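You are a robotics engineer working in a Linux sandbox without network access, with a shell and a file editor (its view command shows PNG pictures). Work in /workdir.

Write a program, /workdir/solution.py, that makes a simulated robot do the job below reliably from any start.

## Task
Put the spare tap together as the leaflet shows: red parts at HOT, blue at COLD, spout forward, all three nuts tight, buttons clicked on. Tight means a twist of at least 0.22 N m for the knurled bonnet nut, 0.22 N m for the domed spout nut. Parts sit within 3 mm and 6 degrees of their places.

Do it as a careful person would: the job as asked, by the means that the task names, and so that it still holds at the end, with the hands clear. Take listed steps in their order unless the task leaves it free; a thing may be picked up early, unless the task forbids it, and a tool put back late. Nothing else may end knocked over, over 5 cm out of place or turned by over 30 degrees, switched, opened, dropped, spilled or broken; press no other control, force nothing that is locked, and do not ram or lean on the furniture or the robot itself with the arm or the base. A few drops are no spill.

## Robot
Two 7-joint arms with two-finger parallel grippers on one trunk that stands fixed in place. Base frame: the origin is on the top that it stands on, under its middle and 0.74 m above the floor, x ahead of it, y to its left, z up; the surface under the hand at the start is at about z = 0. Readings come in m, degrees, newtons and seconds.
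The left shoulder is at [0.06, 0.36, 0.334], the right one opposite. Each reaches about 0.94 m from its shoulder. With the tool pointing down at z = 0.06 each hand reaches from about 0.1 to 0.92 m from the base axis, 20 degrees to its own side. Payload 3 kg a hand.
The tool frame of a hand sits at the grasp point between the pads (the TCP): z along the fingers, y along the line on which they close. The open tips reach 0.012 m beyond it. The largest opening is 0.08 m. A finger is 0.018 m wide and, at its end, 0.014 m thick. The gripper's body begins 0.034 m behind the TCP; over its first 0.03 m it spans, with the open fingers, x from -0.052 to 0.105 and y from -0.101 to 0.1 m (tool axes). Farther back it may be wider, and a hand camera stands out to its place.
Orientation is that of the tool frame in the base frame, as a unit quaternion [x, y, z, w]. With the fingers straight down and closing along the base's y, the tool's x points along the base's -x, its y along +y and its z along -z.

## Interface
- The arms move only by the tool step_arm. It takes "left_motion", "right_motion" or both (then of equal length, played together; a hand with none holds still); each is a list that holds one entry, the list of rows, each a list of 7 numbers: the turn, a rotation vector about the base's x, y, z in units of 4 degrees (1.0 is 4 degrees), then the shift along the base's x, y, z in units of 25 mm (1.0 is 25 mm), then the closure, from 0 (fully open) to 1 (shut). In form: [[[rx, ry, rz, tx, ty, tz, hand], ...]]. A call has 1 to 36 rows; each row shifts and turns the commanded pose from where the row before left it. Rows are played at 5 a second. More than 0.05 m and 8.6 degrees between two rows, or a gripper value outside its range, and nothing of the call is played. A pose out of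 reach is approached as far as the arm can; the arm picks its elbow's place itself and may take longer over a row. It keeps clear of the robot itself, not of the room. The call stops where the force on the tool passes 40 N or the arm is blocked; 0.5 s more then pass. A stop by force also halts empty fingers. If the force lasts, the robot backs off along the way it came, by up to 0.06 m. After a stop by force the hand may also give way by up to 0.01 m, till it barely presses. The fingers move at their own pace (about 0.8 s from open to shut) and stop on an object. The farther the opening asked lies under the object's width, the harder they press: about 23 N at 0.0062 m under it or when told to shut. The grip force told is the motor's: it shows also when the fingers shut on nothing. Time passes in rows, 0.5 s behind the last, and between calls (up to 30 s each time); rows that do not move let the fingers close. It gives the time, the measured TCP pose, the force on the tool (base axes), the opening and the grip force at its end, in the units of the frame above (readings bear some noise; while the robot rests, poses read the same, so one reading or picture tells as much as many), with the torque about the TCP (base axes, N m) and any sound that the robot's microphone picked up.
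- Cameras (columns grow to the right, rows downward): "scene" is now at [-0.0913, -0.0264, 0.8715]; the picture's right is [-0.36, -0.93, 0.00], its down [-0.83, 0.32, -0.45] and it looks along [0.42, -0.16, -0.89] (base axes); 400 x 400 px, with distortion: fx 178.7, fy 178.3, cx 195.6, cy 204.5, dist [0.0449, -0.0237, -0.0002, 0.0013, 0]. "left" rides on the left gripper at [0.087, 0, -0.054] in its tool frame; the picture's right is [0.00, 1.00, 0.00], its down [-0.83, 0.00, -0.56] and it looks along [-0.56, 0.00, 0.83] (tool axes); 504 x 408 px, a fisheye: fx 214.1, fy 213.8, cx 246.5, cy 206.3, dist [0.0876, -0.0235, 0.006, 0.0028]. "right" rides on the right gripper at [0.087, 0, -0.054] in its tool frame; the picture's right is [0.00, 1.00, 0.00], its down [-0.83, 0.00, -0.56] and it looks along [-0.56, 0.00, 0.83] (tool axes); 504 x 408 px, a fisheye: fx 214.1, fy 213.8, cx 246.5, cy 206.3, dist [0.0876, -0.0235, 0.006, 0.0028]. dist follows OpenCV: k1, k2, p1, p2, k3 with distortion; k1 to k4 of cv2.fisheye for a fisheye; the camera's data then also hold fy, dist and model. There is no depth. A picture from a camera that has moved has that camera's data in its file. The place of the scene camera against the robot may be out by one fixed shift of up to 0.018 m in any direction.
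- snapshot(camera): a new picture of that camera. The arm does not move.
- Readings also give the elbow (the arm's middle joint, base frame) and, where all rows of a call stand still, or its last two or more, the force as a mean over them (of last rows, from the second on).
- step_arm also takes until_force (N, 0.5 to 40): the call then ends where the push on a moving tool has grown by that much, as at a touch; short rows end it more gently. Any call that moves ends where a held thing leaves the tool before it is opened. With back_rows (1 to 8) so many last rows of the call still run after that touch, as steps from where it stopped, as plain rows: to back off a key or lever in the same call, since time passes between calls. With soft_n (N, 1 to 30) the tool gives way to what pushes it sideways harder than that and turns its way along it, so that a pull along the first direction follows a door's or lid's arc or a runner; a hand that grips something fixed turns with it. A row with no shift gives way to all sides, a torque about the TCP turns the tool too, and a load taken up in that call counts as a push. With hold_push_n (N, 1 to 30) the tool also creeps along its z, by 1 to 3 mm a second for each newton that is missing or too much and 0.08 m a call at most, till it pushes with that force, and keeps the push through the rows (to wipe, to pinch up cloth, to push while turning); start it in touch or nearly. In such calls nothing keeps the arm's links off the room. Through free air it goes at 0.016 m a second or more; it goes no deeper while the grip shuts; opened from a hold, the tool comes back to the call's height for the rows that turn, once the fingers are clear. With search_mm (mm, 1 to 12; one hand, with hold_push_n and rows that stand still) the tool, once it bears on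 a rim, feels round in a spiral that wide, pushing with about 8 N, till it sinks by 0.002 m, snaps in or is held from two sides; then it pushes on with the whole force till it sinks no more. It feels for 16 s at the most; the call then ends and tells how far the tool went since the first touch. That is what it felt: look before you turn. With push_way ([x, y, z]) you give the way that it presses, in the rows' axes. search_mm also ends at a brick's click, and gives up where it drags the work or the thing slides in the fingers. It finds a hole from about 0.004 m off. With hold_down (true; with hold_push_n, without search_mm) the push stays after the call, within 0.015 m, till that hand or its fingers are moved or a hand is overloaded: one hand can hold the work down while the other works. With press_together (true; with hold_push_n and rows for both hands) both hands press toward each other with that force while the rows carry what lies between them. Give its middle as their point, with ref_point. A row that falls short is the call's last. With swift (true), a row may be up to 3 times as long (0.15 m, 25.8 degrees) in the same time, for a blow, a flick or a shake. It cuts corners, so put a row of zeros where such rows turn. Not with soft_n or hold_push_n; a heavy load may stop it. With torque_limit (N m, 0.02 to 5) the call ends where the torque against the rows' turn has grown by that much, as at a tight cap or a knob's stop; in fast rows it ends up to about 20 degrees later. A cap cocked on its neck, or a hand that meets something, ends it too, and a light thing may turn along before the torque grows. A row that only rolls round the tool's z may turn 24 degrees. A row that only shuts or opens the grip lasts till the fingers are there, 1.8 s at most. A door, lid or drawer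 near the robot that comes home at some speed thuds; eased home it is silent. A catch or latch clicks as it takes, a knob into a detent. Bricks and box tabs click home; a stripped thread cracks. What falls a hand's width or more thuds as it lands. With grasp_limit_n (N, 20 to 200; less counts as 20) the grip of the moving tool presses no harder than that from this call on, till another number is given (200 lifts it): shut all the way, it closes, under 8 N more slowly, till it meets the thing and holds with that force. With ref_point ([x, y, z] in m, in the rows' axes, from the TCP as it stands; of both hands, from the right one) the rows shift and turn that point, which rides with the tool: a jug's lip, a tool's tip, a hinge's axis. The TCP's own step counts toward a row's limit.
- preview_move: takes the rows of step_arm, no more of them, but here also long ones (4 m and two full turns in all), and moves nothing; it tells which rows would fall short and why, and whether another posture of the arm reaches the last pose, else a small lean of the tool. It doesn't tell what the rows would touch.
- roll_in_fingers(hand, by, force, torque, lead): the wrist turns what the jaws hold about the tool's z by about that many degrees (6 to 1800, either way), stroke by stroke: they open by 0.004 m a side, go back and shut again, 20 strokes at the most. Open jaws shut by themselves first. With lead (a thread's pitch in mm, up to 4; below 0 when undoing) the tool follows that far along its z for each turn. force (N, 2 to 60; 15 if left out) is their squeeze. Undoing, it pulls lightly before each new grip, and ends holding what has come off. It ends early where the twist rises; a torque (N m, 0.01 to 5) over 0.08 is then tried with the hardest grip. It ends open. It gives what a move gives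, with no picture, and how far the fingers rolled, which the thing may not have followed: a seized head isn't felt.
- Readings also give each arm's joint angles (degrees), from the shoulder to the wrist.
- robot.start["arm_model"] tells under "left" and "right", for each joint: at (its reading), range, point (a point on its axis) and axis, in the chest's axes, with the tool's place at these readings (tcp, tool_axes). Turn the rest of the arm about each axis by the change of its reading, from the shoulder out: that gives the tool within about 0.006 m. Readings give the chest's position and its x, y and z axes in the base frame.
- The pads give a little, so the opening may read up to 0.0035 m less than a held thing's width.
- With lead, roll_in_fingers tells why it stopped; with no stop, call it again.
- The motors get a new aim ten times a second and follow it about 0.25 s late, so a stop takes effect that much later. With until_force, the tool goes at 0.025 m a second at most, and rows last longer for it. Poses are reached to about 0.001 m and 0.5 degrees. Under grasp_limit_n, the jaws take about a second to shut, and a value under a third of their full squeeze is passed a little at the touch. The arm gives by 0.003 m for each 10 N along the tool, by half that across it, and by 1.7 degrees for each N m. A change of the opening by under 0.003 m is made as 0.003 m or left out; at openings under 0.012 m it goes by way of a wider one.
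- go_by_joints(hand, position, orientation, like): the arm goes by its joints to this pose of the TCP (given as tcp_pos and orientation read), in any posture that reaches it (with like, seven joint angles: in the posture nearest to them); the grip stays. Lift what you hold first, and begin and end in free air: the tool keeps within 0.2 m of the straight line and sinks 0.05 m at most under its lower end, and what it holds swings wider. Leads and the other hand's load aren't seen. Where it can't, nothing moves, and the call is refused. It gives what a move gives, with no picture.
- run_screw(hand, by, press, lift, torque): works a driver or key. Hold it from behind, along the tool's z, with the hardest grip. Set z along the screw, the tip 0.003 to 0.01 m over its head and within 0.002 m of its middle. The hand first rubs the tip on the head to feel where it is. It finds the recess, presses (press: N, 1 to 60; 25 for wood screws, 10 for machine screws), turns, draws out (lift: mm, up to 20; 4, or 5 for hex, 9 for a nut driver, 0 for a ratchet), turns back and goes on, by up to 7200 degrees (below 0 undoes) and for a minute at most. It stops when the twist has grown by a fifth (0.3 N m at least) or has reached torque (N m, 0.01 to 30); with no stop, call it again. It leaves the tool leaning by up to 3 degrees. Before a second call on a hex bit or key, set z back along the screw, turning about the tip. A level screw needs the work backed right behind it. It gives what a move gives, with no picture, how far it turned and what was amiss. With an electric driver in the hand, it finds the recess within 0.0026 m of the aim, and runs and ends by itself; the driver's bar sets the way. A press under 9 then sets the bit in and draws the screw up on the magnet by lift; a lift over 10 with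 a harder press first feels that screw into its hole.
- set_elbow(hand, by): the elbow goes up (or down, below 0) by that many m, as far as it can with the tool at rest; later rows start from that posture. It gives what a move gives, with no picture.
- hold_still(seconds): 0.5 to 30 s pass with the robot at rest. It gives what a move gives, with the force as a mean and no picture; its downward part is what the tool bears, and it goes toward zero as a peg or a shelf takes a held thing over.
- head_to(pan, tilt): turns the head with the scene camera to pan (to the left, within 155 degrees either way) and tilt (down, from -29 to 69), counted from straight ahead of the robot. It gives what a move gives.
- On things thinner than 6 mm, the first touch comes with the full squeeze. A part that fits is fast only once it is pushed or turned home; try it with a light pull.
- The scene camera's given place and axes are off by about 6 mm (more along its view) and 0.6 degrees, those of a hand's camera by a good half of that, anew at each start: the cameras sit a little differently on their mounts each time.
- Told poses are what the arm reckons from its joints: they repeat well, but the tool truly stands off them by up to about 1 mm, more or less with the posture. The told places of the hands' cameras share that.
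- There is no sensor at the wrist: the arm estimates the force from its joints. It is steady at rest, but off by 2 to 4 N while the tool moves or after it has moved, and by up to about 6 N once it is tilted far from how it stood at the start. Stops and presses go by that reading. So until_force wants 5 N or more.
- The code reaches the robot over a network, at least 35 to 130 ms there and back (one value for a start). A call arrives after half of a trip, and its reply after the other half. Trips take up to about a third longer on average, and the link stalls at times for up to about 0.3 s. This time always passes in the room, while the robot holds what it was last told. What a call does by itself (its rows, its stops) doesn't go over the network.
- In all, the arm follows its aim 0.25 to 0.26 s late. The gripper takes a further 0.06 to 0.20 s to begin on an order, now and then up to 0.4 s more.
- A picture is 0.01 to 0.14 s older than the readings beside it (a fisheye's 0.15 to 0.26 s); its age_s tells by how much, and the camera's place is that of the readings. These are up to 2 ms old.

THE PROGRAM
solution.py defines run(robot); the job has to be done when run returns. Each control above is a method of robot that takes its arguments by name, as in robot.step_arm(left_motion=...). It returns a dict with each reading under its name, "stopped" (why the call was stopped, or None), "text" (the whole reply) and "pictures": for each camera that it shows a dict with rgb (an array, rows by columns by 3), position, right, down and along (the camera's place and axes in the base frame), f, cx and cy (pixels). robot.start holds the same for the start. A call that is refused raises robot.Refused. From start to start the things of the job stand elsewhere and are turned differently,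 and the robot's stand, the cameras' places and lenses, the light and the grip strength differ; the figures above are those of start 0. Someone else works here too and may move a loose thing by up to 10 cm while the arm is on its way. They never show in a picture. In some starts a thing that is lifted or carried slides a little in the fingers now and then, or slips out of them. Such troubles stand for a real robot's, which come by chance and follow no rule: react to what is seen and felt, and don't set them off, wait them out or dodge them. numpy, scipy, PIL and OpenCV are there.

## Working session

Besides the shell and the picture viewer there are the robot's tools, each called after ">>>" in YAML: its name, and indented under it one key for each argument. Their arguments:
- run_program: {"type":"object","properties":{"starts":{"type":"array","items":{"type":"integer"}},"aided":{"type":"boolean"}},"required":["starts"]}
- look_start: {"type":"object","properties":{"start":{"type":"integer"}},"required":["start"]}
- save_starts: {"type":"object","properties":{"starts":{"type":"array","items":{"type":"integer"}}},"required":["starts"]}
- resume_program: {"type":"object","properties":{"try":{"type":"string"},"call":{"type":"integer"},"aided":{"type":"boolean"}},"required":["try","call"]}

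Start 0 reads:
time_s: 0.0
left_tcp_pos: [0.5804, 0.0116, 0.3355]
left_orientation: [-0.001, 1.0, 0.0, 0.0]
left_wrist_force: [0.0, 0.0, 0.0]
left_wrist_torque: [0.0, 0.0, 0.0]
left_opening: 0.0799
left_gripper_force: 0.1
left_joint angles: [30.3, 13.5, 3.9, 100.3, -1.0, 66.2, 34.5]
left_elbow: [0.1898, 0.2779, 0.6219]
right_tcp_pos: [0.4432, -0.3901, 0.308]
right_orientation: [0.0, 1.0, 0.0, 0.0]
right_wrist_force: [0.0, 0.0, 0.0]
right_wrist_torque: [0.0, 0.0, 0.0]
right_opening: 0.0799
right_gripper_force: 0.0
right_joint angles: [-5.3, -27.4, 0.8, 150.0, 0.4, 57.4, -4.8]
right_elbow: [-0.011, -0.352, 0.6532]
chest position: [0.0, 0.0, 0.3339]
chest axes: [[1.0, 0.0004, 0.0], [-0.0004, 1.0, 0.0], [0.0, 0.0, 1.0]]
head pan, tilt: [-21.0, 63.3]
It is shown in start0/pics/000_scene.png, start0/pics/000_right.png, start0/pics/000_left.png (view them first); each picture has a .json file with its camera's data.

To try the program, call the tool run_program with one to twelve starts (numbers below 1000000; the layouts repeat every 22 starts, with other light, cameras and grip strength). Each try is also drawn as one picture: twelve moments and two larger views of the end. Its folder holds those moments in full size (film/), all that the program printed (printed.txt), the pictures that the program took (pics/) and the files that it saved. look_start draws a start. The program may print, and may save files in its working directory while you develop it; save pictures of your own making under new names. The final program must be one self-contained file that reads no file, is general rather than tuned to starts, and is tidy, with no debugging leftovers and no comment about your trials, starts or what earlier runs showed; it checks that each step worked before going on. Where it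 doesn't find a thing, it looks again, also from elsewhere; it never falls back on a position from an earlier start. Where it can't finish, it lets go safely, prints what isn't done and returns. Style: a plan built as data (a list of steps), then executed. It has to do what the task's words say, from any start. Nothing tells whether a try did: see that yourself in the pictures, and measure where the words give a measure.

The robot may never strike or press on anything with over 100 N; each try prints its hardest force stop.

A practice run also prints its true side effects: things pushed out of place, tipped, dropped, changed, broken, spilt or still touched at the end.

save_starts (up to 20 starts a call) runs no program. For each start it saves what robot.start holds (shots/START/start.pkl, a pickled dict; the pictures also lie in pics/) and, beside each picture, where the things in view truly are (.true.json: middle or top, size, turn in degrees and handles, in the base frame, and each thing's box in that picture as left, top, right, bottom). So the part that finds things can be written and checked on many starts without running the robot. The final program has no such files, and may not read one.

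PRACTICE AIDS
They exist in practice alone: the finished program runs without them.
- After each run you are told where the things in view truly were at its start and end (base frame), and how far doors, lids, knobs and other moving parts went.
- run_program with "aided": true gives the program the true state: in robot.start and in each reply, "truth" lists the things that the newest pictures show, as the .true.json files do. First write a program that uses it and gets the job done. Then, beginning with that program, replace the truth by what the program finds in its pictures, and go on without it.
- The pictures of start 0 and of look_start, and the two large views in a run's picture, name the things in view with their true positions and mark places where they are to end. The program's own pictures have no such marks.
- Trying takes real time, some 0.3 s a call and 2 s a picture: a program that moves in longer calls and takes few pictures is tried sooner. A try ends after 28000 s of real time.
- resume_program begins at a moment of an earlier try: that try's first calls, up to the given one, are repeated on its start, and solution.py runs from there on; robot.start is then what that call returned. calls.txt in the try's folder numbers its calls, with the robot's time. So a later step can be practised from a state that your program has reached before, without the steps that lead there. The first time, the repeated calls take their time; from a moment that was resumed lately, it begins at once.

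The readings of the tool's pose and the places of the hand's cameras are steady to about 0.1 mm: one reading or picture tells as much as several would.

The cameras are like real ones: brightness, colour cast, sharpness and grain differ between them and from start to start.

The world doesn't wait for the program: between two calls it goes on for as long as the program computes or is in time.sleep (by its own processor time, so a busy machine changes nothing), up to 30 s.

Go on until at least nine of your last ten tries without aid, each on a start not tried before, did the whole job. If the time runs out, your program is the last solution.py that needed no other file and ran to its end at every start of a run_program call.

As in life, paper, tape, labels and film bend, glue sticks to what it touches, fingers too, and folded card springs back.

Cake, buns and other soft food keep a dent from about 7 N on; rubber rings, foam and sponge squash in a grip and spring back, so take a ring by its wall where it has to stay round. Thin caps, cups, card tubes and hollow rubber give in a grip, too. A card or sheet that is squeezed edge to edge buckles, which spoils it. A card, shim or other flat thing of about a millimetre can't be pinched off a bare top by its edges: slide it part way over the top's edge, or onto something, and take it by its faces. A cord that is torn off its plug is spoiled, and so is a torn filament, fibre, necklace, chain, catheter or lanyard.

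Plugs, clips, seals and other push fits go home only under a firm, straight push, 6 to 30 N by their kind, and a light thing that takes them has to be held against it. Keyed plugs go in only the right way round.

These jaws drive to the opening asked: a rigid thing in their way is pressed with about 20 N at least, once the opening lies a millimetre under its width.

```bash
cd /workdir; ls -laR . | head -50; cat start0/pics/*.json; nproc; python3 -V; python3 -c "import cv2, scipy, numpy; print(cv2.__version__, scipy.__version__, numpy.__version__)"; pip list 2>/dev/null
```

```text
.:
total 16
drwxr-xr-x  4 agent agent 4096 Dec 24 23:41 .
drwxr-xr-x 22 root  root  4096 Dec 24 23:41 ..
drwxr-xr-x  2 agent agent 4096 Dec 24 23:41 pics
drwxr-xr-x  3 agent agent 4096 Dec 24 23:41 start0

./pics:
total 8
drwxr-xr-x 2 agent agent 4096 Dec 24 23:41 .
drwxr-xr-x 4 agent agent 4096 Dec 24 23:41 ..

./start0:
total 12
drwxr-xr-x 3 agent agent 4096 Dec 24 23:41 .
drwxr-xr-x 4 agent agent 4096 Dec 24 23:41 ..
drwxr-xr-x 2 agent agent 4096 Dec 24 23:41 pics

./start0/pics:
total 824
drwxr-xr-x 2 agent agent   4096 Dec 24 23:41 .
drwxr-xr-x 3 agent agent   4096 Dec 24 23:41 ..
-rw-r--r-- 1 agent agent    268 Jan  1  1970 000_left.json
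-rw-r--r-- 1 agent agent 295745 Jan  1  1970 000_left.png
-rw-r--r-- 1 agent agent    272 Jan  1  1970 000_right.json
-rw-r--r-- 1 agent agent 303635 Jan  1  1970 000_right.png
-rw-r--r-- 1 agent agent    280 Jan  1  1970 000_scene.json
-rw-r--r-- 1 agent agent 216341 Jan  1  1970 000_scene.png
{"position": [0.4948, 0.0103, 0.3887], "right": [0.0004, 1.0, -0.001], "down": [0.8266, 0.0003, 0.5628], "along": [0.5628, -0.001, -0.8266], "f": 214.1, "cx": 246.5, "cy": 206.3, "fy": 213.8, "dist": [0.0876, -0.0235, 0.006, 0.0028], "model": "fisheye", "age_s": 0.22}{"position": [0.3558, -0.3898, 0.3614], "right": [0.0007, 1.0, -0.0013], "down": [0.8267, 0.0001, 0.5626], "along": [0.5626, -0.0015, -0.8267], "f": 214.1, "cx": 246.5, "cy": 206.3, "fy": 213.8, "dist": [0.0876, -0.0235, 0.006, 0.0028], "model": "fisheye", "age_s": 0.157}{"position": [-0.0913, -0.0264, 0.8715], "right": [-0.3575, -0.9339, 0.0], "down": [-0.8342, 0.3194, -0.4495], "along": [0.4198, -0.1607, -0.8933], "f": 178.7, "cx": 195.6, "cy": 204.5, "fy": 178.3, "dist": [0.0449, -0.0237, -0.0002, 0.0013, 0], "model": "radial", "age_s": 0.019}2
Python 3.13.15
4.12.0 1.16.1 2.3.5
```

View /workdir/start0/pics/000_scene.png

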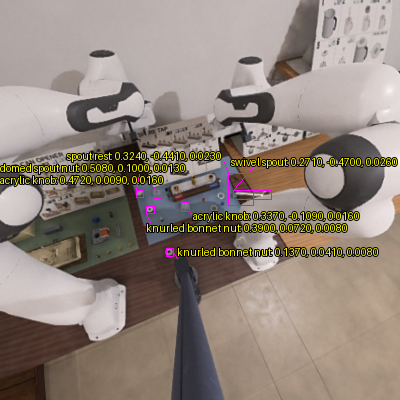

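View /workdir/start0/pics/000_right.png

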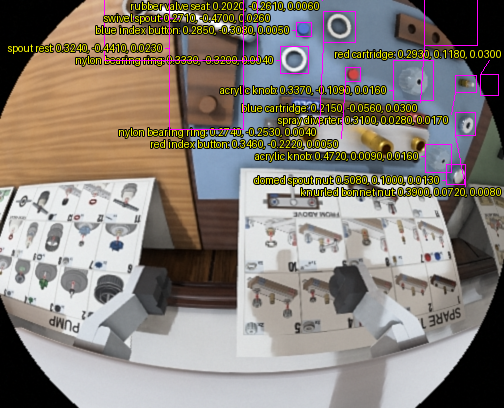

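View /workdir/start0/pics/000_left.png

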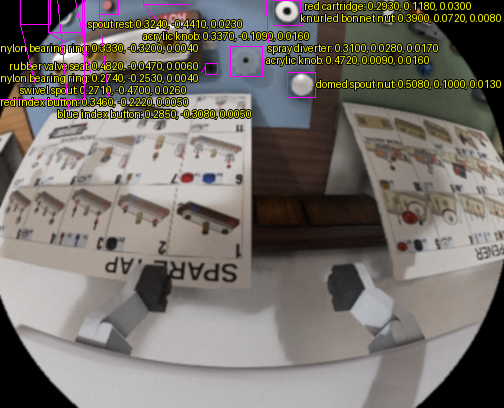

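>>> save_starts:
  starts: [0,1,2,3,4,5,6,7,8,9,10,11,12,13,14,15,16,17,18,19]

```text
shots/0: start.pkl, pics/000_scene.true.json, pics/000_right.true.json, pics/000_left.true.json
shots/1: start.pkl, pics/000_scene.true.json, pics/000_right.true.json, pics/000_left.true.json
shots/2: start.pkl, pics/000_scene.true.json, pics/000_right.true.json, pics/000_left.true.json
shots/3: start.pkl, pics/000_scene.true.json, pics/000_right.true.json, pics/000_left.true.json
shots/4: start.pkl, pics/000_scene.true.json, pics/000_right.true.json, pics/000_left.true.json
shots/5: start.pkl, pics/000_scene.true.json, pics/000_right.true.json, pics/000_left.true.json
shots/6: start.pkl, pics/000_scene.true.json, pics/000_right.true.json, pics/000_left.true.json
shots/7: start.pkl, pics/000_scene.true.json, pics/000_right.true.json, pics/000_left.true.json
shots/8: start.pkl, pics/000_scene.true.json, pics/000_right.true.json, pics/000_left.true.json
shots/9: start.pkl, pics/000_scene.true.json, pics/000_right.true.json, pics/000_left.true.json
shots/10: start.pkl, pics/000_scene.true.json, pics/000_right.true.json, pics/000_left.true.json
shots/11: start.pkl, pics/000_scene.true.json, pics/000_right.true.json, pics/000_left.true.json
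shots/12: start.pkl, pics/000_scene.true.json, pics/000_right.true.json, pics/000_left.true.json
shots/13: start.pkl, pics/000_scene.true.json, pics/000_right.true.json, pics/000_left.true.json
shots/14: start.pkl, pics/000_scene.true.json, pics/000_right.true.json, pics/000_left.true.json
shots/15: start.pkl, pics/000_scene.true.json, pics/000_right.true.json, pics/000_left.true.json
shots/16: start.pkl, pics/000_scene.true.json, pics/000_right.true.json, pics/000_left.true.json
shots/17: start.pkl, pics/000_scene.true.json, pics/000_right.true.json, pics/000_left.true.json
shots/18: start.pkl, pics/000_scene.true.json, pics/000_right.true.json, pics/000_left.true.json
shots/19: start.pkl, pics/000_scene.true.json, pics/000_right.true.json, pics/000_left.true.json
```

>>> look_start:
  start: 1

```text
time_s: 0.0
left_tcp_pos: [0.5851, -0.0198, 0.2932]
left_orientation: [-0.001, 1.0, 0.0, 0.0]
left_wrist_force: [0.0, 0.0, 0.0]
left_wrist_torque: [0.0, 0.0, 0.0]
left_opening: 0.08
left_gripper_force: 0.0
left_joint angles: [31.6, 19.2, 4.8, 98.4, -1.8, 62.4, 37.1]
left_elbow: [0.2109, 0.259, 0.6052]
right_tcp_pos: [0.4293, -0.5169, 0.339]
right_orientation: [-0.001, 1.0, 0.0, 0.0]
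right_wrist_force: [0.0, 0.0, 0.0]
right_wrist_torque: [0.0, 0.0, 0.0]
right_opening: 0.08
right_gripper_force: 0.1
right_joint angles: [-22.6, -26.0, -0.4, 144.2, -0.2, 61.9, -22.9]
right_elbow: [-0.0001, -0.3362, 0.6541]
chest position: [-0.0001, -0.0001, 0.3339]
chest axes: [[1.0, 0.0004, 0.0], [-0.0004, 1.0, 0.0], [0.0, 0.0, 1.0]]
head pan, tilt: [-16.9, 63.6]
pictures: runs/002_start1/pics/000_scene.png, runs/002_start1/pics/000_right.png, runs/002_start1/pics/000_left.png
```

```bash
cd /workdir; cat shots/0/pics/000_scene.true.json; echo; cat shots/0/pics/000_right.true.json; echo;  cat shots/0/pics/000_left.true.json; echo; python3 -c "
import pickle
d=pickle.load(open('shots/0/start.pkl','rb'))
for k,v in d.items():
    if k=='pictures':
        for c,p in v.items(): print(c,{a:(b if a!='rgb' else b.shape) for a,b in p.items()})
    else: print(k,repr(v))
"
```

```text
{"time_s": 0.0, "things": [{"name": "rubber valve seat", "centre": [0.482, -0.047, 0.006], "size": [0.018, 0.018, 0.012], "yaw": -71.0, "tilt": 0, "foot_top_z": [0.0, 0.012]}, {"name": "red cartridge", "centre": [0.293, 0.118, 0.03], "size": [0.024, 0.024, 0.06], "yaw": 88.0, "tilt": 0, "foot_top_z": [0.0, 0.06]}, {"name": "acrylic knob", "centre": [0.337, -0.109, 0.016], "size": [0.046, 0.046, 0.032], "yaw": 72.0, "tilt": 0, "foot_top_z": [0.0, 0.032], "box": [181, 202, 189, 211]}, {"name": "rubber valve seat", "centre": [0.202, -0.261, 0.006], "size": [0.018, 0.018, 0.012], "yaw": -80.0, "tilt": 0, "foot_top_z": [0.0, 0.012]}, {"name": "blue cartridge", "centre": [0.215, -0.056, 0.03], "size": [0.024, 0.024, 0.06], "yaw": -138.0, "tilt": 0, "foot_top_z": [0.0, 0.06]}, {"name": "acrylic knob", "centre": [0.472, 0.009, 0.016], "size": [0.046, 0.046, 0.032], "yaw": -86.0, "tilt": 0, "foot_top_z":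 [0.0, 0.032], "box": [153, 189, 161, 198]}, {"name": "spray diverter", "centre": [0.31, 0.028, 0.017], "size": [0.015, 0.015, 0.034], "yaw": 42.0, "tilt": 0, "foot_top_z": [0.0, 0.034]}, {"name": "nylon bearing ring", "centre": [0.333, -0.32, 0.004], "size": [0.038, 0.038, 0.008], "yaw": -1.0, "tilt": 0, "foot_top_z": [0.0, 0.008]}, {"name": "nylon bearing ring", "centre": [0.274, -0.253, 0.004], "size": [0.038, 0.038, 0.008], "yaw": -93.0, "tilt": 0, "foot_top_z": [0.0, 0.008]}, {"name": "swivel spout", "centre": [0.271, -0.47, 0.026], "size": [0.038, 0.198, 0.072], "yaw": 159.0, "tilt": 16, "foot_top_z": [-0.032, 0.084], "box": [233, 190, 271, 199]}, {"name": "knurled bonnet nut", "centre": [0.137, 0.041, 0.008], "size": [0.035, 0.035, 0.016], "yaw": 160.0, "tilt": 0, "foot_top_z": [0.0, 0.016], "box": [166, 248, 173, 256]}, {"name": "red index button", "centre": [0.346, -0.222, 0.005], "size": [0.018, 0.018, 0.01], "yaw": -19.0, "tilt": 0, "foot_top_z": [0.0, 0.01]}, {"name": "knurled bonnet nut", "centre": [0.39, 0.072, 0.008], "size": [0.035, 0.035, 0.016], "yaw": 140.0, "tilt": 0, "foot_top_z": [0.0, 0.016], "box": [146, 206, 154, 213]}, {"name": "blue index button", "centre": [0.285, -0.308, 0.005], "size": [0.018, 0.018, 0.01], "yaw": -122.0, "tilt": 0, "foot_top_z": [0.0, 0.01]}, {"name": "domed spout nut", "centre": [0.508, 0.1, 0.013], "size": [0.038, 0.038, 0.026], "yaw": -67.0, "tilt": 0, "foot_top_z": [0.0, 0.026], "box": [136, 190, 143, 197]}, {"name": "spout rest", "centre": [0.324, -0.441, 0.023], "size": [0.072, 0.226, 0.046], "yaw": -95.0, "tilt": 0, "foot_top_z": [0.0, 0.046], "box": [228, 173, 253, 205]}]}
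{"time_s": 0.0, "things": [{"name": "rubber valve seat", "centre": [0.482, -0.047, 0.006], "size": [0.018, 0.018, 0.012], "yaw": -71.0, "tilt": 0, "foot_top_z": [0.0, 0.012]}, {"name": "red cartridge", "centre": [0.293, 0.118, 0.03], "size": [0.024, 0.024, 0.06], "yaw": 88.0, "tilt": 0, "foot_top_z": [0.0, 0.06], "box": [480, 74, 498, 95]}, {"name": "acrylic knob", "centre": [0.337, -0.109, 0.016], "size": [0.046, 0.046, 0.032], "yaw": 72.0, "tilt": 0, "foot_top_z": [0.0, 0.032], "box": [393, 60, 433, 100]}, {"name": "rubber valve seat", "centre": [0.202, -0.261, 0.006], "size": [0.018, 0.018, 0.012], "yaw": -80.0, "tilt": 0, "foot_top_z": [0.0, 0.012], "box": [326, -28, 346, -11]}, {"name": "blue cartridge", "centre": [0.215, -0.056, 0.03], "size": [0.024, 0.024, 0.06], "yaw": -138.0, "tilt": 0, "foot_top_z": [0.0, 0.06], "box": [424, -3, 477, 45]}, {"name": "acrylic knob", "centre": [0.472, 0.009, 0.016], "size": [0.046, 0.046, 0.032], "yaw": -86.0, "tilt": 0, "foot_top_z": [0.0, 0.032], "box": [425, 144, 451, 172]}, {"name": "spray diverter", "centre": [0.31, 0.028, 0.017], "size": [0.015, 0.015, 0.034], "yaw": 42.0, "tilt": 0, "foot_top_z": [0.0, 0.034], "box": [455, 75, 476, 92]}, {"name": "nylon bearing ring", "centre": [0.333, -0.32, 0.004], "size": [0.038, 0.038, 0.008], "yaw": -1.0, "tilt": 0, "foot_top_z": [0.0, 0.008], "box": [280, 46, 308, 73]}, {"name": "nylon bearing ring", "centre": [0.274, -0.253, 0.004], "size": [0.038, 0.038, 0.008], "yaw": -93.0, "tilt": 0, "foot_top_z": [0.0, 0.008], "box": [323, 11, 355, 42]}, {"name": "swivel spout", "centre": [0.271, -0.47, 0.026], "size": [0.038, 0.198, 0.072], "yaw": 159.0, "tilt": 16, "foot_top_z": [-0.032, 0.084], "box": [104, -21, 257, 60]}, {"name": "knurled bonnet nut", "centre": [0.137, 0.041, 0.008], "size":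 [0.035, 0.035, 0.016], "yaw": 160.0, "tilt": 0, "foot_top_z": [0.0, 0.016]}, {"name": "red index button", "centre": [0.346, -0.222, 0.005], "size": [0.018, 0.018, 0.01], "yaw": -19.0, "tilt": 0, "foot_top_z": [0.0, 0.01], "box": [345, 67, 360, 81]}, {"name": "knurled bonnet nut", "centre": [0.39, 0.072, 0.008], "size": [0.035, 0.035, 0.016], "yaw": 140.0, "tilt": 0, "foot_top_z": [0.0, 0.016], "box": [455, 112, 475, 135]}, {"name": "blue index button", "centre": [0.285, -0.308, 0.005], "size": [0.018, 0.018, 0.01], "yaw": -122.0, "tilt": 0, "foot_top_z": [0.0, 0.01], "box": [296, 22, 311, 36]}, {"name": "domed spout nut", "centre": [0.508, 0.1, 0.013], "size": [0.038, 0.038, 0.026], "yaw": -67.0, "tilt": 0, "foot_top_z": [0.0, 0.026], "box": [446, 164, 465, 184]}, {"name": "spout rest", "centre": [0.324, -0.441, 0.023], "size": [0.072, 0.226, 0.046], "yaw": -95.0, "tilt": 0, "foot_top_z": [0.0, 0.046], "box": [169, -30, 243, 129]}]}
{"time_s": 0.0, "things": [{"name": "rubber valve seat", "centre": [0.482, -0.047, 0.006], "size": [0.018, 0.018, 0.012], "yaw": -71.0, "tilt": 0, "foot_top_z": [0.0, 0.012], "box": [205, 63, 217, 74]}, {"name": "red cartridge", "centre": [0.293, 0.118, 0.03], "size": [0.024, 0.024, 0.06], "yaw": 88.0, "tilt": 0, "foot_top_z": [0.0, 0.06], "box": [304, -55, 335, -30]}, {"name": "acrylic knob", "centre": [0.337, -0.109, 0.016], "size": [0.046, 0.046, 0.032], "yaw": 72.0, "tilt": 0, "foot_top_z": [0.0, 0.032], "box": [143, -36, 189, 4]}, {"name": "rubber valve seat", "centre": [0.202, -0.261, 0.006], "size": [0.018, 0.018, 0.012], "yaw": -80.0, "tilt": 0, "foot_top_z": [0.0, 0.012]}, {"name": "blue cartridge", "centre": [0.215, -0.056, 0.03], "size": [0.024, 0.024, 0.06], "yaw": -138.0, "tilt": 0, "foot_top_z": [0.0, 0.06]}, {"name": "acrylic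 knob", "centre": [0.472, 0.009, 0.016], "size": [0.046, 0.046, 0.032], "yaw": -86.0, "tilt": 0, "foot_top_z": [0.0, 0.032], "box": [230, 46, 262, 76]}, {"name": "spray diverter", "centre": [0.31, 0.028, 0.017], "size": [0.015, 0.015, 0.034], "yaw": 42.0, "tilt": 0, "foot_top_z": [0.0, 0.034], "box": [252, -46, 264, -30]}, {"name": "nylon bearing ring", "centre": [0.333, -0.32, 0.004], "size": [0.038, 0.038, 0.008], "yaw": -1.0, "tilt": 0, "foot_top_z": [0.0, 0.008], "box": [48, -3, 82, 32]}, {"name": "nylon bearing ring", "centre": [0.274, -0.253, 0.004], "size": [0.038, 0.038, 0.008], "yaw": -93.0, "tilt": 0, "foot_top_z": [0.0, 0.008], "box": [73, -37, 108, -9]}, {"name": "swivel spout", "centre": [0.271, -0.47, 0.026], "size": [0.038, 0.198, 0.072], "yaw": 159.0, "tilt": 16, "foot_top_z": [-0.032, 0.084], "box": [20, -6, 50, 24]}, {"name": "knurled bonnet nut", "centre": [0.137, 0.041, 0.008], "size": [0.035, 0.035, 0.016], "yaw": 160.0, "tilt": 0, "foot_top_z": [0.0, 0.016]}, {"name": "red index button", "centre": [0.346, -0.222, 0.005], "size": [0.018, 0.018, 0.01], "yaw": -19.0, "tilt": 0, "foot_top_z": [0.0, 0.01], "box": [99, -3, 118, 14]}, {"name": "knurled bonnet nut", "centre": [0.39, 0.072, 0.008], "size": [0.035, 0.035, 0.016], "yaw": 140.0, "tilt": 0, "foot_top_z": [0.0, 0.016], "box": [273, 0, 300, 25]}, {"name": "blue index button", "centre": [0.285, -0.308, 0.005], "size": [0.018, 0.018, 0.01], "yaw": -122.0, "tilt": 0, "foot_top_z": [0.0, 0.01], "box": [57, -23, 79, -2]}, {"name": "domed spout nut", "centre": [0.508, 0.1, 0.013], "size": [0.038, 0.038, 0.026], "yaw": -67.0, "tilt": 0, "foot_top_z": [0.0, 0.026], "box": [287, 72, 315, 97]}, {"name": "spout rest", "centre": [0.324, -0.441, 0.023], "size": [0.072, 0.226, 0.046], "yaw": -95.0, "tilt": 0, "foot_top_z":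 [0.0, 0.046], "box": [-6, -28, 84, 99]}]}
stopped None
text 'time_s: 0.0\nleft_tcp_pos: [0.5804, 0.0116, 0.3355]\nleft_orientation: [-0.001, 1.0, 0.0, 0.0]\nleft_wrist_force: [0.0, 0.0, 0.0]\nleft_wrist_torque: [0.0, 0.0, 0.0]\nleft_opening: 0.0799\nleft_gripper_force: 0.1\nleft_joint angles: [30.3, 13.5, 3.9, 100.3, -1.0, 66.2, 34.5]\nleft_elbow: [0.1898, 0.2779, 0.6219]\nright_tcp_pos: [0.4432, -0.3901, 0.308]\nright_orientation: [0.0, 1.0, 0.0, 0.0]\nright_wrist_force: [0.0, 0.0, 0.0]\nright_wrist_torque: [0.0, 0.0, 0.0]\nright_opening: 0.0799\nright_gripper_force: 0.0\nright_joint angles: [-5.3, -27.4, 0.8, 150.0, 0.4, 57.4, -4.8]\nright_elbow: [-0.011, -0.352, 0.6532]\nchest position: [0.0, 0.0, 0.3339]\nchest axes: [[1.0, 0.0004, 0.0], [-0.0004, 1.0, 0.0], [0.0, 0.0, 1.0]]\nhead pan, tilt: [-21.0, 63.3]'
time_s 0.0
left_tcp_pos [0.5804, 0.0116, 0.3355]
left_orientation [-0.001, 1.0, 0.0, 0.0]
left_wrist_force [0.0, 0.0, 0.0]
left_wrist_torque [0.0, 0.0, 0.0]
left_opening 0.0799
left_gripper_force 0.1
left_joint angles [30.3, 13.5, 3.9, 100.3, -1.0, 66.2, 34.5]
left_elbow [0.1898, 0.2779, 0.6219]
right_tcp_pos [0.4432, -0.3901, 0.308]
right_orientation [0.0, 1.0, 0.0, 0.0]
right_wrist_force [0.0, 0.0, 0.0]
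right_wrist_torque [0.0, 0.0, 0.0]
right_opening 0.0799
right_gripper_force 0.0
right_joint angles [-5.3, -27.4, 0.8, 150.0, 0.4, 57.4, -4.8]
right_elbow [-0.011, -0.352, 0.6532]
chest position [0.0, 0.0, 0.3339]
chest axes [[1.0, 0.0004, 0.0], [-0.0004, 1.0, 0.0], [0.0, 0.0, 1.0]]
head pan, tilt [-21.0, 63.3]
scene {'position': array([-0.0913, -0.0264,  0.8715]), 'right': array([-0.3575, -0.9339,  0.    ]), 'down': array([-0.8342,  0.3194, -0.4495]), 'along': array([ 0.4198, -0.1607, -0.8933]), 'f': 178.7, 'cx': 195.6, 'cy': 204.5, 'fy': 178.3, 'dist': array([ 0.0449, -0.0237, -0.0002,  0.0013,  0.    ]), 'model': 'radial', 'age_s': 0.019, 'rgb': (400, 400, 3)}
right {'position': array([ 0.3558, -0.3898,  0.3614]), 'right': array([ 7.0e-04,  1.0e+00, -1.3e-03]), 'down': array([8.267e-01, 1.000e-04, 5.626e-01]), 'along': array([ 0.5626, -0.0015, -0.8267]), 'f': 214.1, 'cx': 246.5, 'cy': 206.3, 'fy': 213.8, 'dist': array([ 0.0876, -0.0235,  0.006 ,  0.0028]), 'model': 'fisheye', 'age_s': 0.157, 'rgb': (408, 504, 3)}
left {'position': array([0.4948, 0.0103, 0.3887]), 'right': array([ 4.e-04,  1.e+00, -1.e-03]), 'down': array([8.266e-01, 3.000e-04, 5.628e-01]), 'along': array([ 0.5628, -0.001 , -0.8266]), 'f': 214.1, 'cx': 246.5, 'cy': 206.3, 'fy': 213.8, 'dist': array([ 0.0876, -0.0235,  0.006 ,  0.0028]), 'model': 'fisheye', 'age_s': 0.22, 'rgb': (408, 504, 3)}
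arm_model {'left': {'at': [30.26, 13.5, 3.91, 100.35, -0.99, 66.17, 34.49], 'range': [[-164.0, 164.0], [-99.0, 99.0], [-164.0, 164.0], [6.0, 174.0], [-164.0, 164.0], [-33.0, 179.0], [-209.0, 119.0]], 'point': [[0.06, 0.36, 0.0], [0.06, 0.36, 0.0], [0.1237, 0.3228, 0.3073], [0.19, 0.2776, 0.2881], [0.5079, 0.0612, 0.2085], [0.5079, 0.0612, 0.2085], [0.5805, 0.0114, 0.1016]], 'axis': [[0.0, 0.0, -1.0], [0.5039, 0.8638, 0.0], [-0.2016, 0.1176, -0.9724], [0.56, 0.8283, -0.0159], [-0.7543, 0.5177, 0.4037], [0.5658, 0.8245, -0.0001], [-0.0002, 0.0003, 1.0]], 'slides': [False, False, False, False, False, False, False], 'tcp': [0.5805, 0.0113, 0.0016], 'tool_axes': [[-1.0, -0.0006, -0.0002], [-0.0005, 1.0, -0.0003], [0.0002, -0.0003, -1.0]]}, 'right': {'at': [-5.32, -27.37, 0.79, 149.98, 0.39, 57.36, -4.85], 'range': [[-164.0, 164.0], [-99.0, 99.0], [-164.0, 164.0], [6.0, 174.0], [-164.0, 164.0], [-33.0, 179.0], [-209.0, 119.0]], 'point': [[0.06, -0.36, 0.0], [0.06, -0.36, 0.0], [-0.0846, -0.3465, 0.2807], [-0.0116, -0.3522, 0.3186], [0.355, -0.3827, 0.1811], [0.355, -0.3827, 0.1811], [0.4428, -0.3902, 0.0741]], 'axis': [[0.0, 0.0, 1.0], [0.0927, 0.9957, 0.0], [-0.4577, 0.0426, 0.8881], [0.0806, 0.9967, -0.0063], [0.8393, -0.0713, -0.539], [0.0843, 0.9964, -0.0005], [0.0004, -0.0005, -1.0]], 'slides': [False, False, False, False, False, False, False], 'tcp': [0.4428, -0.3902, -0.0259], 'tool_axes': [[-1.0, -0.0002, -0.0004], [-0.0002, 1.0, -0.0005], [0.0004, -0.0005, -1.0]]}}
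```

View /workdir/runs/002_start1/pics/000_scene.png

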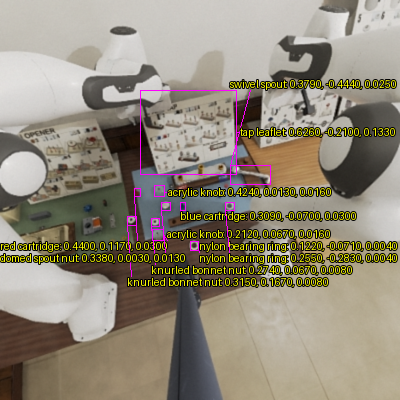

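```bash
cd /workdir; python3 -c "
import json,pickle
for s in range(20):
    T={}
    d=pickle.load(open(f'shots/{s}/start.pkl','rb'))
    t=json.load(open(f'shots/{s}/pics/000_scene.true.json'))['things']
    print('---',s,d['left_tcp_pos'],d['right_tcp_pos'],d['head pan, tilt'],d['chest position'])
    for x in t:
        print('  ',x['name'],x['centre'],x['size'],x['yaw'],x['tilt'], {k:v for k,v in x.items() if k not in ('name','centre','size','yaw','tilt','box','foot_top_z')})
" | head -150
```

```text
--- 0 [0.5804, 0.0116, 0.3355] [0.4432, -0.3901, 0.308] [-21.0, 63.3] [0.0, 0.0, 0.3339]
   rubber valve seat [0.482, -0.047, 0.006] [0.018, 0.018, 0.012] -71.0 0 {}
   red cartridge [0.293, 0.118, 0.03] [0.024, 0.024, 0.06] 88.0 0 {}
   acrylic knob [0.337, -0.109, 0.016] [0.046, 0.046, 0.032] 72.0 0 {}
   rubber valve seat [0.202, -0.261, 0.006] [0.018, 0.018, 0.012] -80.0 0 {}
   blue cartridge [0.215, -0.056, 0.03] [0.024, 0.024, 0.06] -138.0 0 {}
   acrylic knob [0.472, 0.009, 0.016] [0.046, 0.046, 0.032] -86.0 0 {}
   spray diverter [0.31, 0.028, 0.017] [0.015, 0.015, 0.034] 42.0 0 {}
   nylon bearing ring [0.333, -0.32, 0.004] [0.038, 0.038, 0.008] -1.0 0 {}
   nylon bearing ring [0.274, -0.253, 0.004] [0.038, 0.038, 0.008] -93.0 0 {}
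   swivel spout [0.271, -0.47, 0.026] [0.038, 0.198, 0.072] 159.0 16 {}
   knurled bonnet nut [0.137, 0.041, 0.008] [0.035, 0.035, 0.016] 160.0 0 {}
   red index button [0.346, -0.222, 0.005] [0.018, 0.018, 0.01] -19.0 0 {}
   knurled bonnet nut [0.39, 0.072, 0.008] [0.035, 0.035, 0.016] 140.0 0 {}
   blue index button [0.285, -0.308, 0.005] [0.018, 0.018, 0.01] -122.0 0 {}
   domed spout nut [0.508, 0.1, 0.013] [0.038, 0.038, 0.026] -67.0 0 {}
   spout rest [0.324, -0.441, 0.023] [0.072, 0.226, 0.046] -95.0 0 {}
--- 1 [0.5851, -0.0198, 0.2932] [0.4293, -0.5169, 0.339] [-16.9, 63.6] [-0.0001, -0.0001, 0.3339]
   rubber valve seat [0.314, -0.313, 0.006] [0.018, 0.018, 0.012] 6.0 0 {}
   red cartridge [0.44, 0.117, 0.03] [0.024, 0.024, 0.06] 144.0 0 {}
   acrylic knob [0.212, 0.067, 0.016] [0.046, 0.046, 0.032] -176.0 0 {}
   rubber valve seat [0.228, -0.234, 0.006] [0.018, 0.018, 0.012] -4.0 0 {}
   blue cartridge [0.309, -0.07, 0.03] [0.024, 0.024, 0.06] 24.0 0 {}
   acrylic knob [0.424, 0.013, 0.016] [0.046, 0.046, 0.032] 65.0 0 {}
   spray diverter [0.337, -0.209, 0.017] [0.015, 0.015, 0.034] -21.0 0 {}
   nylon bearing ring [0.122, -0.071, 0.004] [0.038, 0.038, 0.008] 136.0 0 {}
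   nylon bearing ring [0.255, -0.283, 0.004] [0.038, 0.038, 0.008] -2.0 0 {}
   swivel spout [0.379, -0.444, 0.025] [0.038, 0.198, 0.072] -31.0 61 {}
   knurled bonnet nut [0.274, 0.067, 0.008] [0.035, 0.035, 0.016] -108.0 0 {}
   red index button [0.36, -0.308, 0.005] [0.018, 0.018, 0.01] -75.0 0 {}
   knurled bonnet nut [0.315, 0.167, 0.008] [0.035, 0.035, 0.016] 53.0 0 {}
   blue index button [0.317, -0.256, 0.005] [0.018, 0.018, 0.01] -40.0 0 {}
   domed spout nut [0.338, 0.003, 0.013] [0.038, 0.038, 0.026] -110.0 0 {}
   tap leaflet [0.626, -0.21, 0.133] [0.42, 0.193, 0.265] -89.0 0 {}
--- 2 [0.6711, 0.0439, 0.2867] [0.4683, -0.4794, 0.39] [-19.3, 64.8] [0.0001, 0.0, 0.3339]
   rubber valve seat [0.435, 0.089, 0.006] [0.018, 0.018, 0.012] 179.0 0 {}
   red cartridge [0.428, 0.002, 0.03] [0.024, 0.024, 0.06] 25.0 0 {}
   acrylic knob [0.152, -0.006, 0.016] [0.046, 0.046, 0.032] 55.0 0 {}
   rubber valve seat [0.331, 0.191, 0.006] [0.018, 0.018, 0.012] 13.0 0 {}
   blue cartridge [0.174, -0.07, 0.03] [0.024, 0.024, 0.06] -30.0 0 {}
   acrylic knob [0.608, 0.101, 0.016] [0.046, 0.046, 0.032] -24.0 0 {}
   spray diverter [0.255, -0.301, 0.017] [0.015, 0.015, 0.034] 78.0 0 {}
   nylon bearing ring [0.324, -0.172, 0.004] [0.038, 0.038, 0.008] -116.0 0 {}
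   nylon bearing ring [0.171, -0.305, 0.004] [0.038, 0.038, 0.008] 154.0 0 {}
   swivel spout [0.276, -0.472, 0.026] [0.038, 0.198, 0.072] 175.0 13 {}
   knurled bonnet nut [0.319, 0.134, 0.008] [0.035, 0.035, 0.016] -137.0 0 {}
   red index button [0.344, -0.233, 0.005] [0.018, 0.018, 0.01] 114.0 0 {}
   knurled bonnet nut [0.328, 0.059, 0.008] [0.035, 0.035, 0.016] 29.0 0 {}
   blue index button [0.352, -0.346, 0.005] [0.018, 0.018, 0.01] -154.0 0 {}
   domed spout nut [0.446, 0.154, 0.013] [0.038, 0.038, 0.026] -159.0 0 {}
   tap leaflet [0.604, -0.191, 0.133] [0.42, 0.193, 0.265] -95.0 0 {}
--- 3 [0.6087, 0.0051, 0.3107] [0.3187, -0.4685, 0.3851] [-16.2, 63.5] [0.0001, 0.0001, 0.3339]
   rubber valve seat [0.145, -0.204, 0.006] [0.018, 0.018, 0.012] 130.0 0 {}
   red cartridge [0.533, 0.041, 0.03] [0.024, 0.024, 0.06] 92.0 0 {}
   acrylic knob [0.261, 0.09, 0.016] [0.046, 0.046, 0.032] 122.0 0 {}
   rubber valve seat [0.495, -0.181, 0.006] [0.018, 0.018, 0.012] -117.0 0 {}
   blue cartridge [0.154, -0.146, 0.03] [0.024, 0.024, 0.06] 101.0 0 {}
   acrylic knob [0.318, 0.194, 0.016] [0.046, 0.046, 0.032] -153.0 0 {}
   spray diverter [0.382, -0.217, 0.017] [0.015, 0.015, 0.034] 11.0 0 {}
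   nylon bearing ring [0.21, -0.293, 0.004] [0.038, 0.038, 0.008] -109.0 0 {}
   nylon bearing ring [0.274, -0.192, 0.004] [0.038, 0.038, 0.008] 124.0 0 {}
   swivel spout [0.32, -0.458, 0.033] [0.038, 0.198, 0.072] 43.0 17 {}
   knurled bonnet nut [0.329, -0.012, 0.008] [0.035, 0.035, 0.016] -72.0 0 {}
   red index button [0.344, -0.201, 0.005] [0.018, 0.018, 0.01] 70.0 0 {}
   knurled bonnet nut [0.403, 0.134, 0.008] [0.035, 0.035, 0.016] -163.0 0 {}
   blue index button [0.345, -0.27, 0.005] [0.018, 0.018, 0.01] 30.0 0 {}
   domed spout nut [0.371, 0.067, 0.013] [0.038, 0.038, 0.026] -111.0 0 {}
   tap leaflet [0.625, -0.207, 0.133] [0.42, 0.193, 0.265] -89.0 0 {}
--- 4 [0.5731, 0.1782, 0.3087] [0.46, -0.3232, 0.3052] [-13.3, 66.9] [-0.0001, 0.0, 0.334]
   rubber valve seat [0.394, 0.085, 0.006] [0.018, 0.018, 0.012] 125.0 0 {}
   red cartridge [0.441, 0.133, 0.03] [0.024, 0.024, 0.06] 166.0 0 {}
   acrylic knob [0.357, 0.016, 0.016] [0.046, 0.046, 0.032] 153.0 0 {}
   blue cartridge [0.441, 0.246, 0.03] [0.024, 0.024, 0.06] -59.0 0 {}
   acrylic knob [0.092, 0.022, 0.016] [0.046, 0.046, 0.032] 121.0 0 {}
   spray diverter [0.449, 0.043, 0.017] [0.015, 0.015, 0.034] -118.0 0 {}
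   nylon bearing ring [0.173, -0.15, 0.004] [0.038, 0.038, 0.008] -20.0 0 {}
   nylon bearing ring [0.333, -0.123, 0.004] [0.038, 0.038, 0.008] -70.0 0 {}
   swivel spout [0.318, -0.424, 0.045] [0.038, 0.198, 0.072] -114.0 5 {}
   knurled bonnet nut [0.175, 0.035, 0.008] [0.035, 0.035, 0.016] -161.0 0 {}
   red index button [0.314, -0.174, 0.005] [0.018, 0.018, 0.01] 18.0 0 {}
   knurled bonnet nut [0.33, 0.122, 0.008] [0.035, 0.035, 0.016] 10.0 0 {}
   blue index button [0.204, -0.206, 0.005] [0.018, 0.018, 0.01] 54.0 0 {}
   domed spout nut [0.563, 0.109, 0.013] [0.038, 0.038, 0.026] 54.0 0 {}
   tap leaflet [0.613, -0.174, 0.133] [0.42, 0.193, 0.265] -89.0 0 {}
   spout rest [0.334, -0.389, 0.023] [0.072, 0.226, 0.046] -81.0 0 {}
--- 5 [0.645, 0.2444, 0.304] [0.5583, -0.2649, 0.3446] [-8.1, 65.0] [0.0002, 0.0, 0.334]
   rubber valve seat [0.304, 0.069, 0.006] [0.018, 0.018, 0.012] 167.0 0 {}
   red cartridge [0.237, 0.111, 0.03] [0.024, 0.024, 0.06] 160.0 0 {}
   acrylic knob [0.077, -0.165, 0.016] [0.046, 0.046, 0.032] 84.0 0 {}
   rubber valve seat [0.296, -0.01, 0.006] [0.018, 0.018, 0.012] 4.0 0 {}
   blue cartridge [0.399, 0.13, 0.03] [0.024, 0.024, 0.06] -3.0 0 {}
   acrylic knob [0.288, -0.071, 0.016] [0.046, 0.046, 0.032] -149.0 0 {}
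   nylon bearing ring [0.156, -0.152, 0.004] [0.038, 0.038, 0.008] 76.0 0 {}
   nylon bearing ring [0.198, -0.262, 0.004] [0.038, 0.038, 0.008] 11.0 0 {}
   swivel spout [0.256, -0.348, 0.029] [0.038, 0.198, 0.072] 179.0 14 {}
   knurled bonnet nut [0.136, 0.112, 0.008] [0.035, 0.035, 0.016] 93.0 0 {}
   red index button [0.245, -0.143, 0.005] [0.018, 0.018, 0.01] -40.0 0 {}
   knurled bonnet nut [0.343, 0.249, 0.008] [0.035, 0.035, 0.016] -145.0 0 {}
   blue index button [0.314, -0.218, 0.005] [0.018, 0.018, 0.01] 23.0 0 {}
   domed spout nut [0.368, 0.069, 0.013] [0.038, 0.038, 0.026] -62.0 0 {}
   tap leaflet [0.565, -0.152, 0.133] [0.42, 0.193, 0.265] -94.0 0 {}
   can opener leaflet [0.579, 0.44, 0.133] [0.42, 0.193, 0.265] -90.0 0 {}
--- 6 [0.6523, 0.0692, 0.2841] [0.4208, -0.4462, 0.3404] [-20.7, 66.0] [0.0002, -0.0003, 0.334]
   rubber valve seat [0.506, -0.08, 0.006] [0.018, 0.018, 0.012] -101.0 0 {}
   red cartridge [0.161, -0.214, 0.03] [0.024, 0.024, 0.06] -163.0 0 {}
   acrylic knob [0.347, 0.212, 0.016] [0.046, 0.046, 0.032] 40.0 0 {}
   rubber valve seat [0.302, -0.172, 0.006] [0.018, 0.018, 0.012] -9.0 0 {}
   blue cartridge [0.337, -0.049, 0.03] [0.024, 0.024, 0.06] -144.0 0 {}
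   acrylic knob [0.602, 0.123, 0.016] [0.046, 0.046, 0.032] 82.0 0 {}
   nylon bearing ring [0.259, -0.224, 0.004] [0.038, 0.038, 0.008] -29.0 0 {}
   nylon bearing ring [0.254, -0.297, 0.004] [0.038, 0.038, 0.008] -51.0 0 {}
   swivel spout [0.326, -0.43, 0.026] [0.038, 0.198, 0.072] -180.0 14 {}
   knurled bonnet nut [0.355, 0.132, 0.008] [0.035, 0.035, 0.016] 103.0 0 {}
   red index button [0.392, -0.314, 0.005] [0.018, 0.018, 0.01] -96.0 0 {}
   knurled bonnet nut [0.394, 0.067, 0.008] [0.035, 0.035, 0.016] 166.0 0 {}
   blue index button [0.346, -0.315, 0.005] [0.018, 0.018, 0.01] -95.0 0 {}
   domed spout nut [0.458, 0.076, 0.013] [0.038, 0.038, 0.026] -43.0 0 {}
   tap leaflet [0.629, -0.15, 0.133] [0.42, 0.193, 0.265] -90.0 0 {}
   spout rest [0.344, -0.395, 0.023] [0.072, 0.226, 0.046] -89.0 0 {}
--- 7 [0.5343, 0.0592, 0.36] [0.4441, -0.3809, 0.3426] [-20.9, 63.5] [0.0, -0.0, 0.334]
   rubber valve seat [0.283, 0.109, 0.006] [0.018, 0.018, 0.012] 93.0 0 {}
   red cartridge [0.11, -0.142, 0.03] [0.024, 0.024, 0.06] 47.0 0 {}
   acrylic knob [0.321, 0.18, 0.016] [0.046, 0.046, 0.032] 14.0 0 {}
   rubber valve seat [0.347, -0.151, 0.006] [0.018, 0.018, 0.012] 78.0 0 {}
   blue cartridge [0.215, 0.059, 0.03] [0.024, 0.024, 0.06] -149.0 0 {}
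   acrylic knob [0.322, 0.055, 0.016] [0.046, 0.046, 0.032] 109.0 0 {}
   spray diverter [0.34, -0.118, 0.017] [0.015, 0.015, 0.034] 91.0 0 {}
   nylon bearing ring [0.244, -0.206, 0.004] [0.038, 0.038, 0.008] 109.0 0 {}
   nylon bearing ring [0.312, -0.224, 0.004] [0.038, 0.038, 0.008] 94.0 0 {}
   swivel spout [0.253, -0.364, 0.03] [0.038, 0.198, 0.072] 48.0 5 {}
   knurled bonnet nut [0.144, 0.095, 0.008] [0.035, 0.035, 0.016] -17.0 0 {}
   red index button [0.303, -0.311, 0.005] [0.018, 0.018, 0.01] -55.0 0 {}
   knurled bonnet nut [0.447, 0.031, 0.008] [0.035, 0.035, 0.016] -125.0 0 {}
   blue index button [0.359, -0.379, 0.005] [0.018, 0.018, 0.01] -126.0 0 {}
   domed spout nut [0.458, 0.115, 0.013] [0.038, 0.038, 0.026] 27.0 0 {}
   tap leaflet [0.609, -0.153, 0.133] [0.42, 0.193, 0.265] -93.0 0 {}
--- 8 [0.6479, -0.0196, 0.2835] [0.3759, -0.4138, 0.3724] [-17.7, 66.0] [-0.0001, 0.0001, 0.3339]
   rubber valve seat [0.501, -0.313, 0.006] [0.018, 0.018, 0.012] 126.0 0 {}
   red cartridge [0.103, 0.109, 0.03] [0.024, 0.024, 0.06] -172.0 0 {}
   acrylic knob [0.29, 0.224, 0.016] [0.046, 0.046, 0.032] -84.0 0 {}
   rubber valve seat [0.196, -0.295, 0.006] [0.018, 0.018, 0.012] -162.0 0 {}
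   blue cartridge [0.218, 0.132, 0.03] [0.024, 0.024, 0.06] 32.0 0 {}
   acrylic knob [0.551, 0.167, 0.016] [0.046, 0.046, 0.032] 78.0 0 {}
   spray diverter [0.195, -0.136, 0.017] [0.015, 0.015, 0.034] -71.0 0 {}
   nylon bearing ring [0.301, -0.179, 0.004] [0.038, 0.038, 0.008] -119.0 0 {}
   nylon bearing ring [0.178, -0.074, 0.004] [0.038, 0.038, 0.008] 88.0 0 {}
   swivel spout [0.346, -0.378, 0.025] [0.038, 0.198, 0.072] -152.0 61 {}
   knurled bonnet nut [0.319, 0.015, 0.008] [0.035, 0.035, 0.016] 4.0 0 {}
   red index button [0.265, -0.259, 0.005] [0.018, 0.018, 0.01] -24.0 0 {}
   knurled bonnet nut [0.318, 0.131, 0.008] [0.035, 0.035, 0.016] -89.0 0 {}Traceback (most recent call last):
  File "<string>", line 9, in <module>
    print('  ',x['name'],x['centre'],x['size'],x['yaw'],x['tilt'], {k:v for k,v in x.items() if k not in ('name','centre','size','yaw','tilt','box','foot_top_z')})
    ~~~~~^^^^^^^^^^^^^^^^^^^^^^^^^^^^^^^^^^^^^^^^^^^^^^^^^^^^^^^^^^^^^^^^^^^^^^^^^^^^^^^^^^^^^^^^^^^^^^^^^^^^^^^^^^^^^^^^^^^^^^^^^^^^^^^^^^^^^^^^^^^^^^^^^^^^^^^^^^
BrokenPipeError: [Errno 32] Broken pipe
```

```bash
cd /workdir; python3 -c "
import pickle,numpy as np,cv2
ims=[]
for s in range(20):
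    d=pickle.load(open(f'shots/{s}/start.pkl','rb'))
    im=d['pictures']['scene']['rgb'][80:300,80:320]
    im=cv2.resize(im,None,fx=1.6,fy=1.6,interpolation=cv2.INTER_CUBIC)
    cv2.putText(im,str(s),(5,20),0,0.7,(255,0,0),2)
    ims.append(im)
M=np.vstack([np.hstack(ims[i*5:i*5+5]) for i in range(4)])
cv2.imwrite('pics/all_scene.png',M[...,::-1])
"
```

```text
(no output)
```

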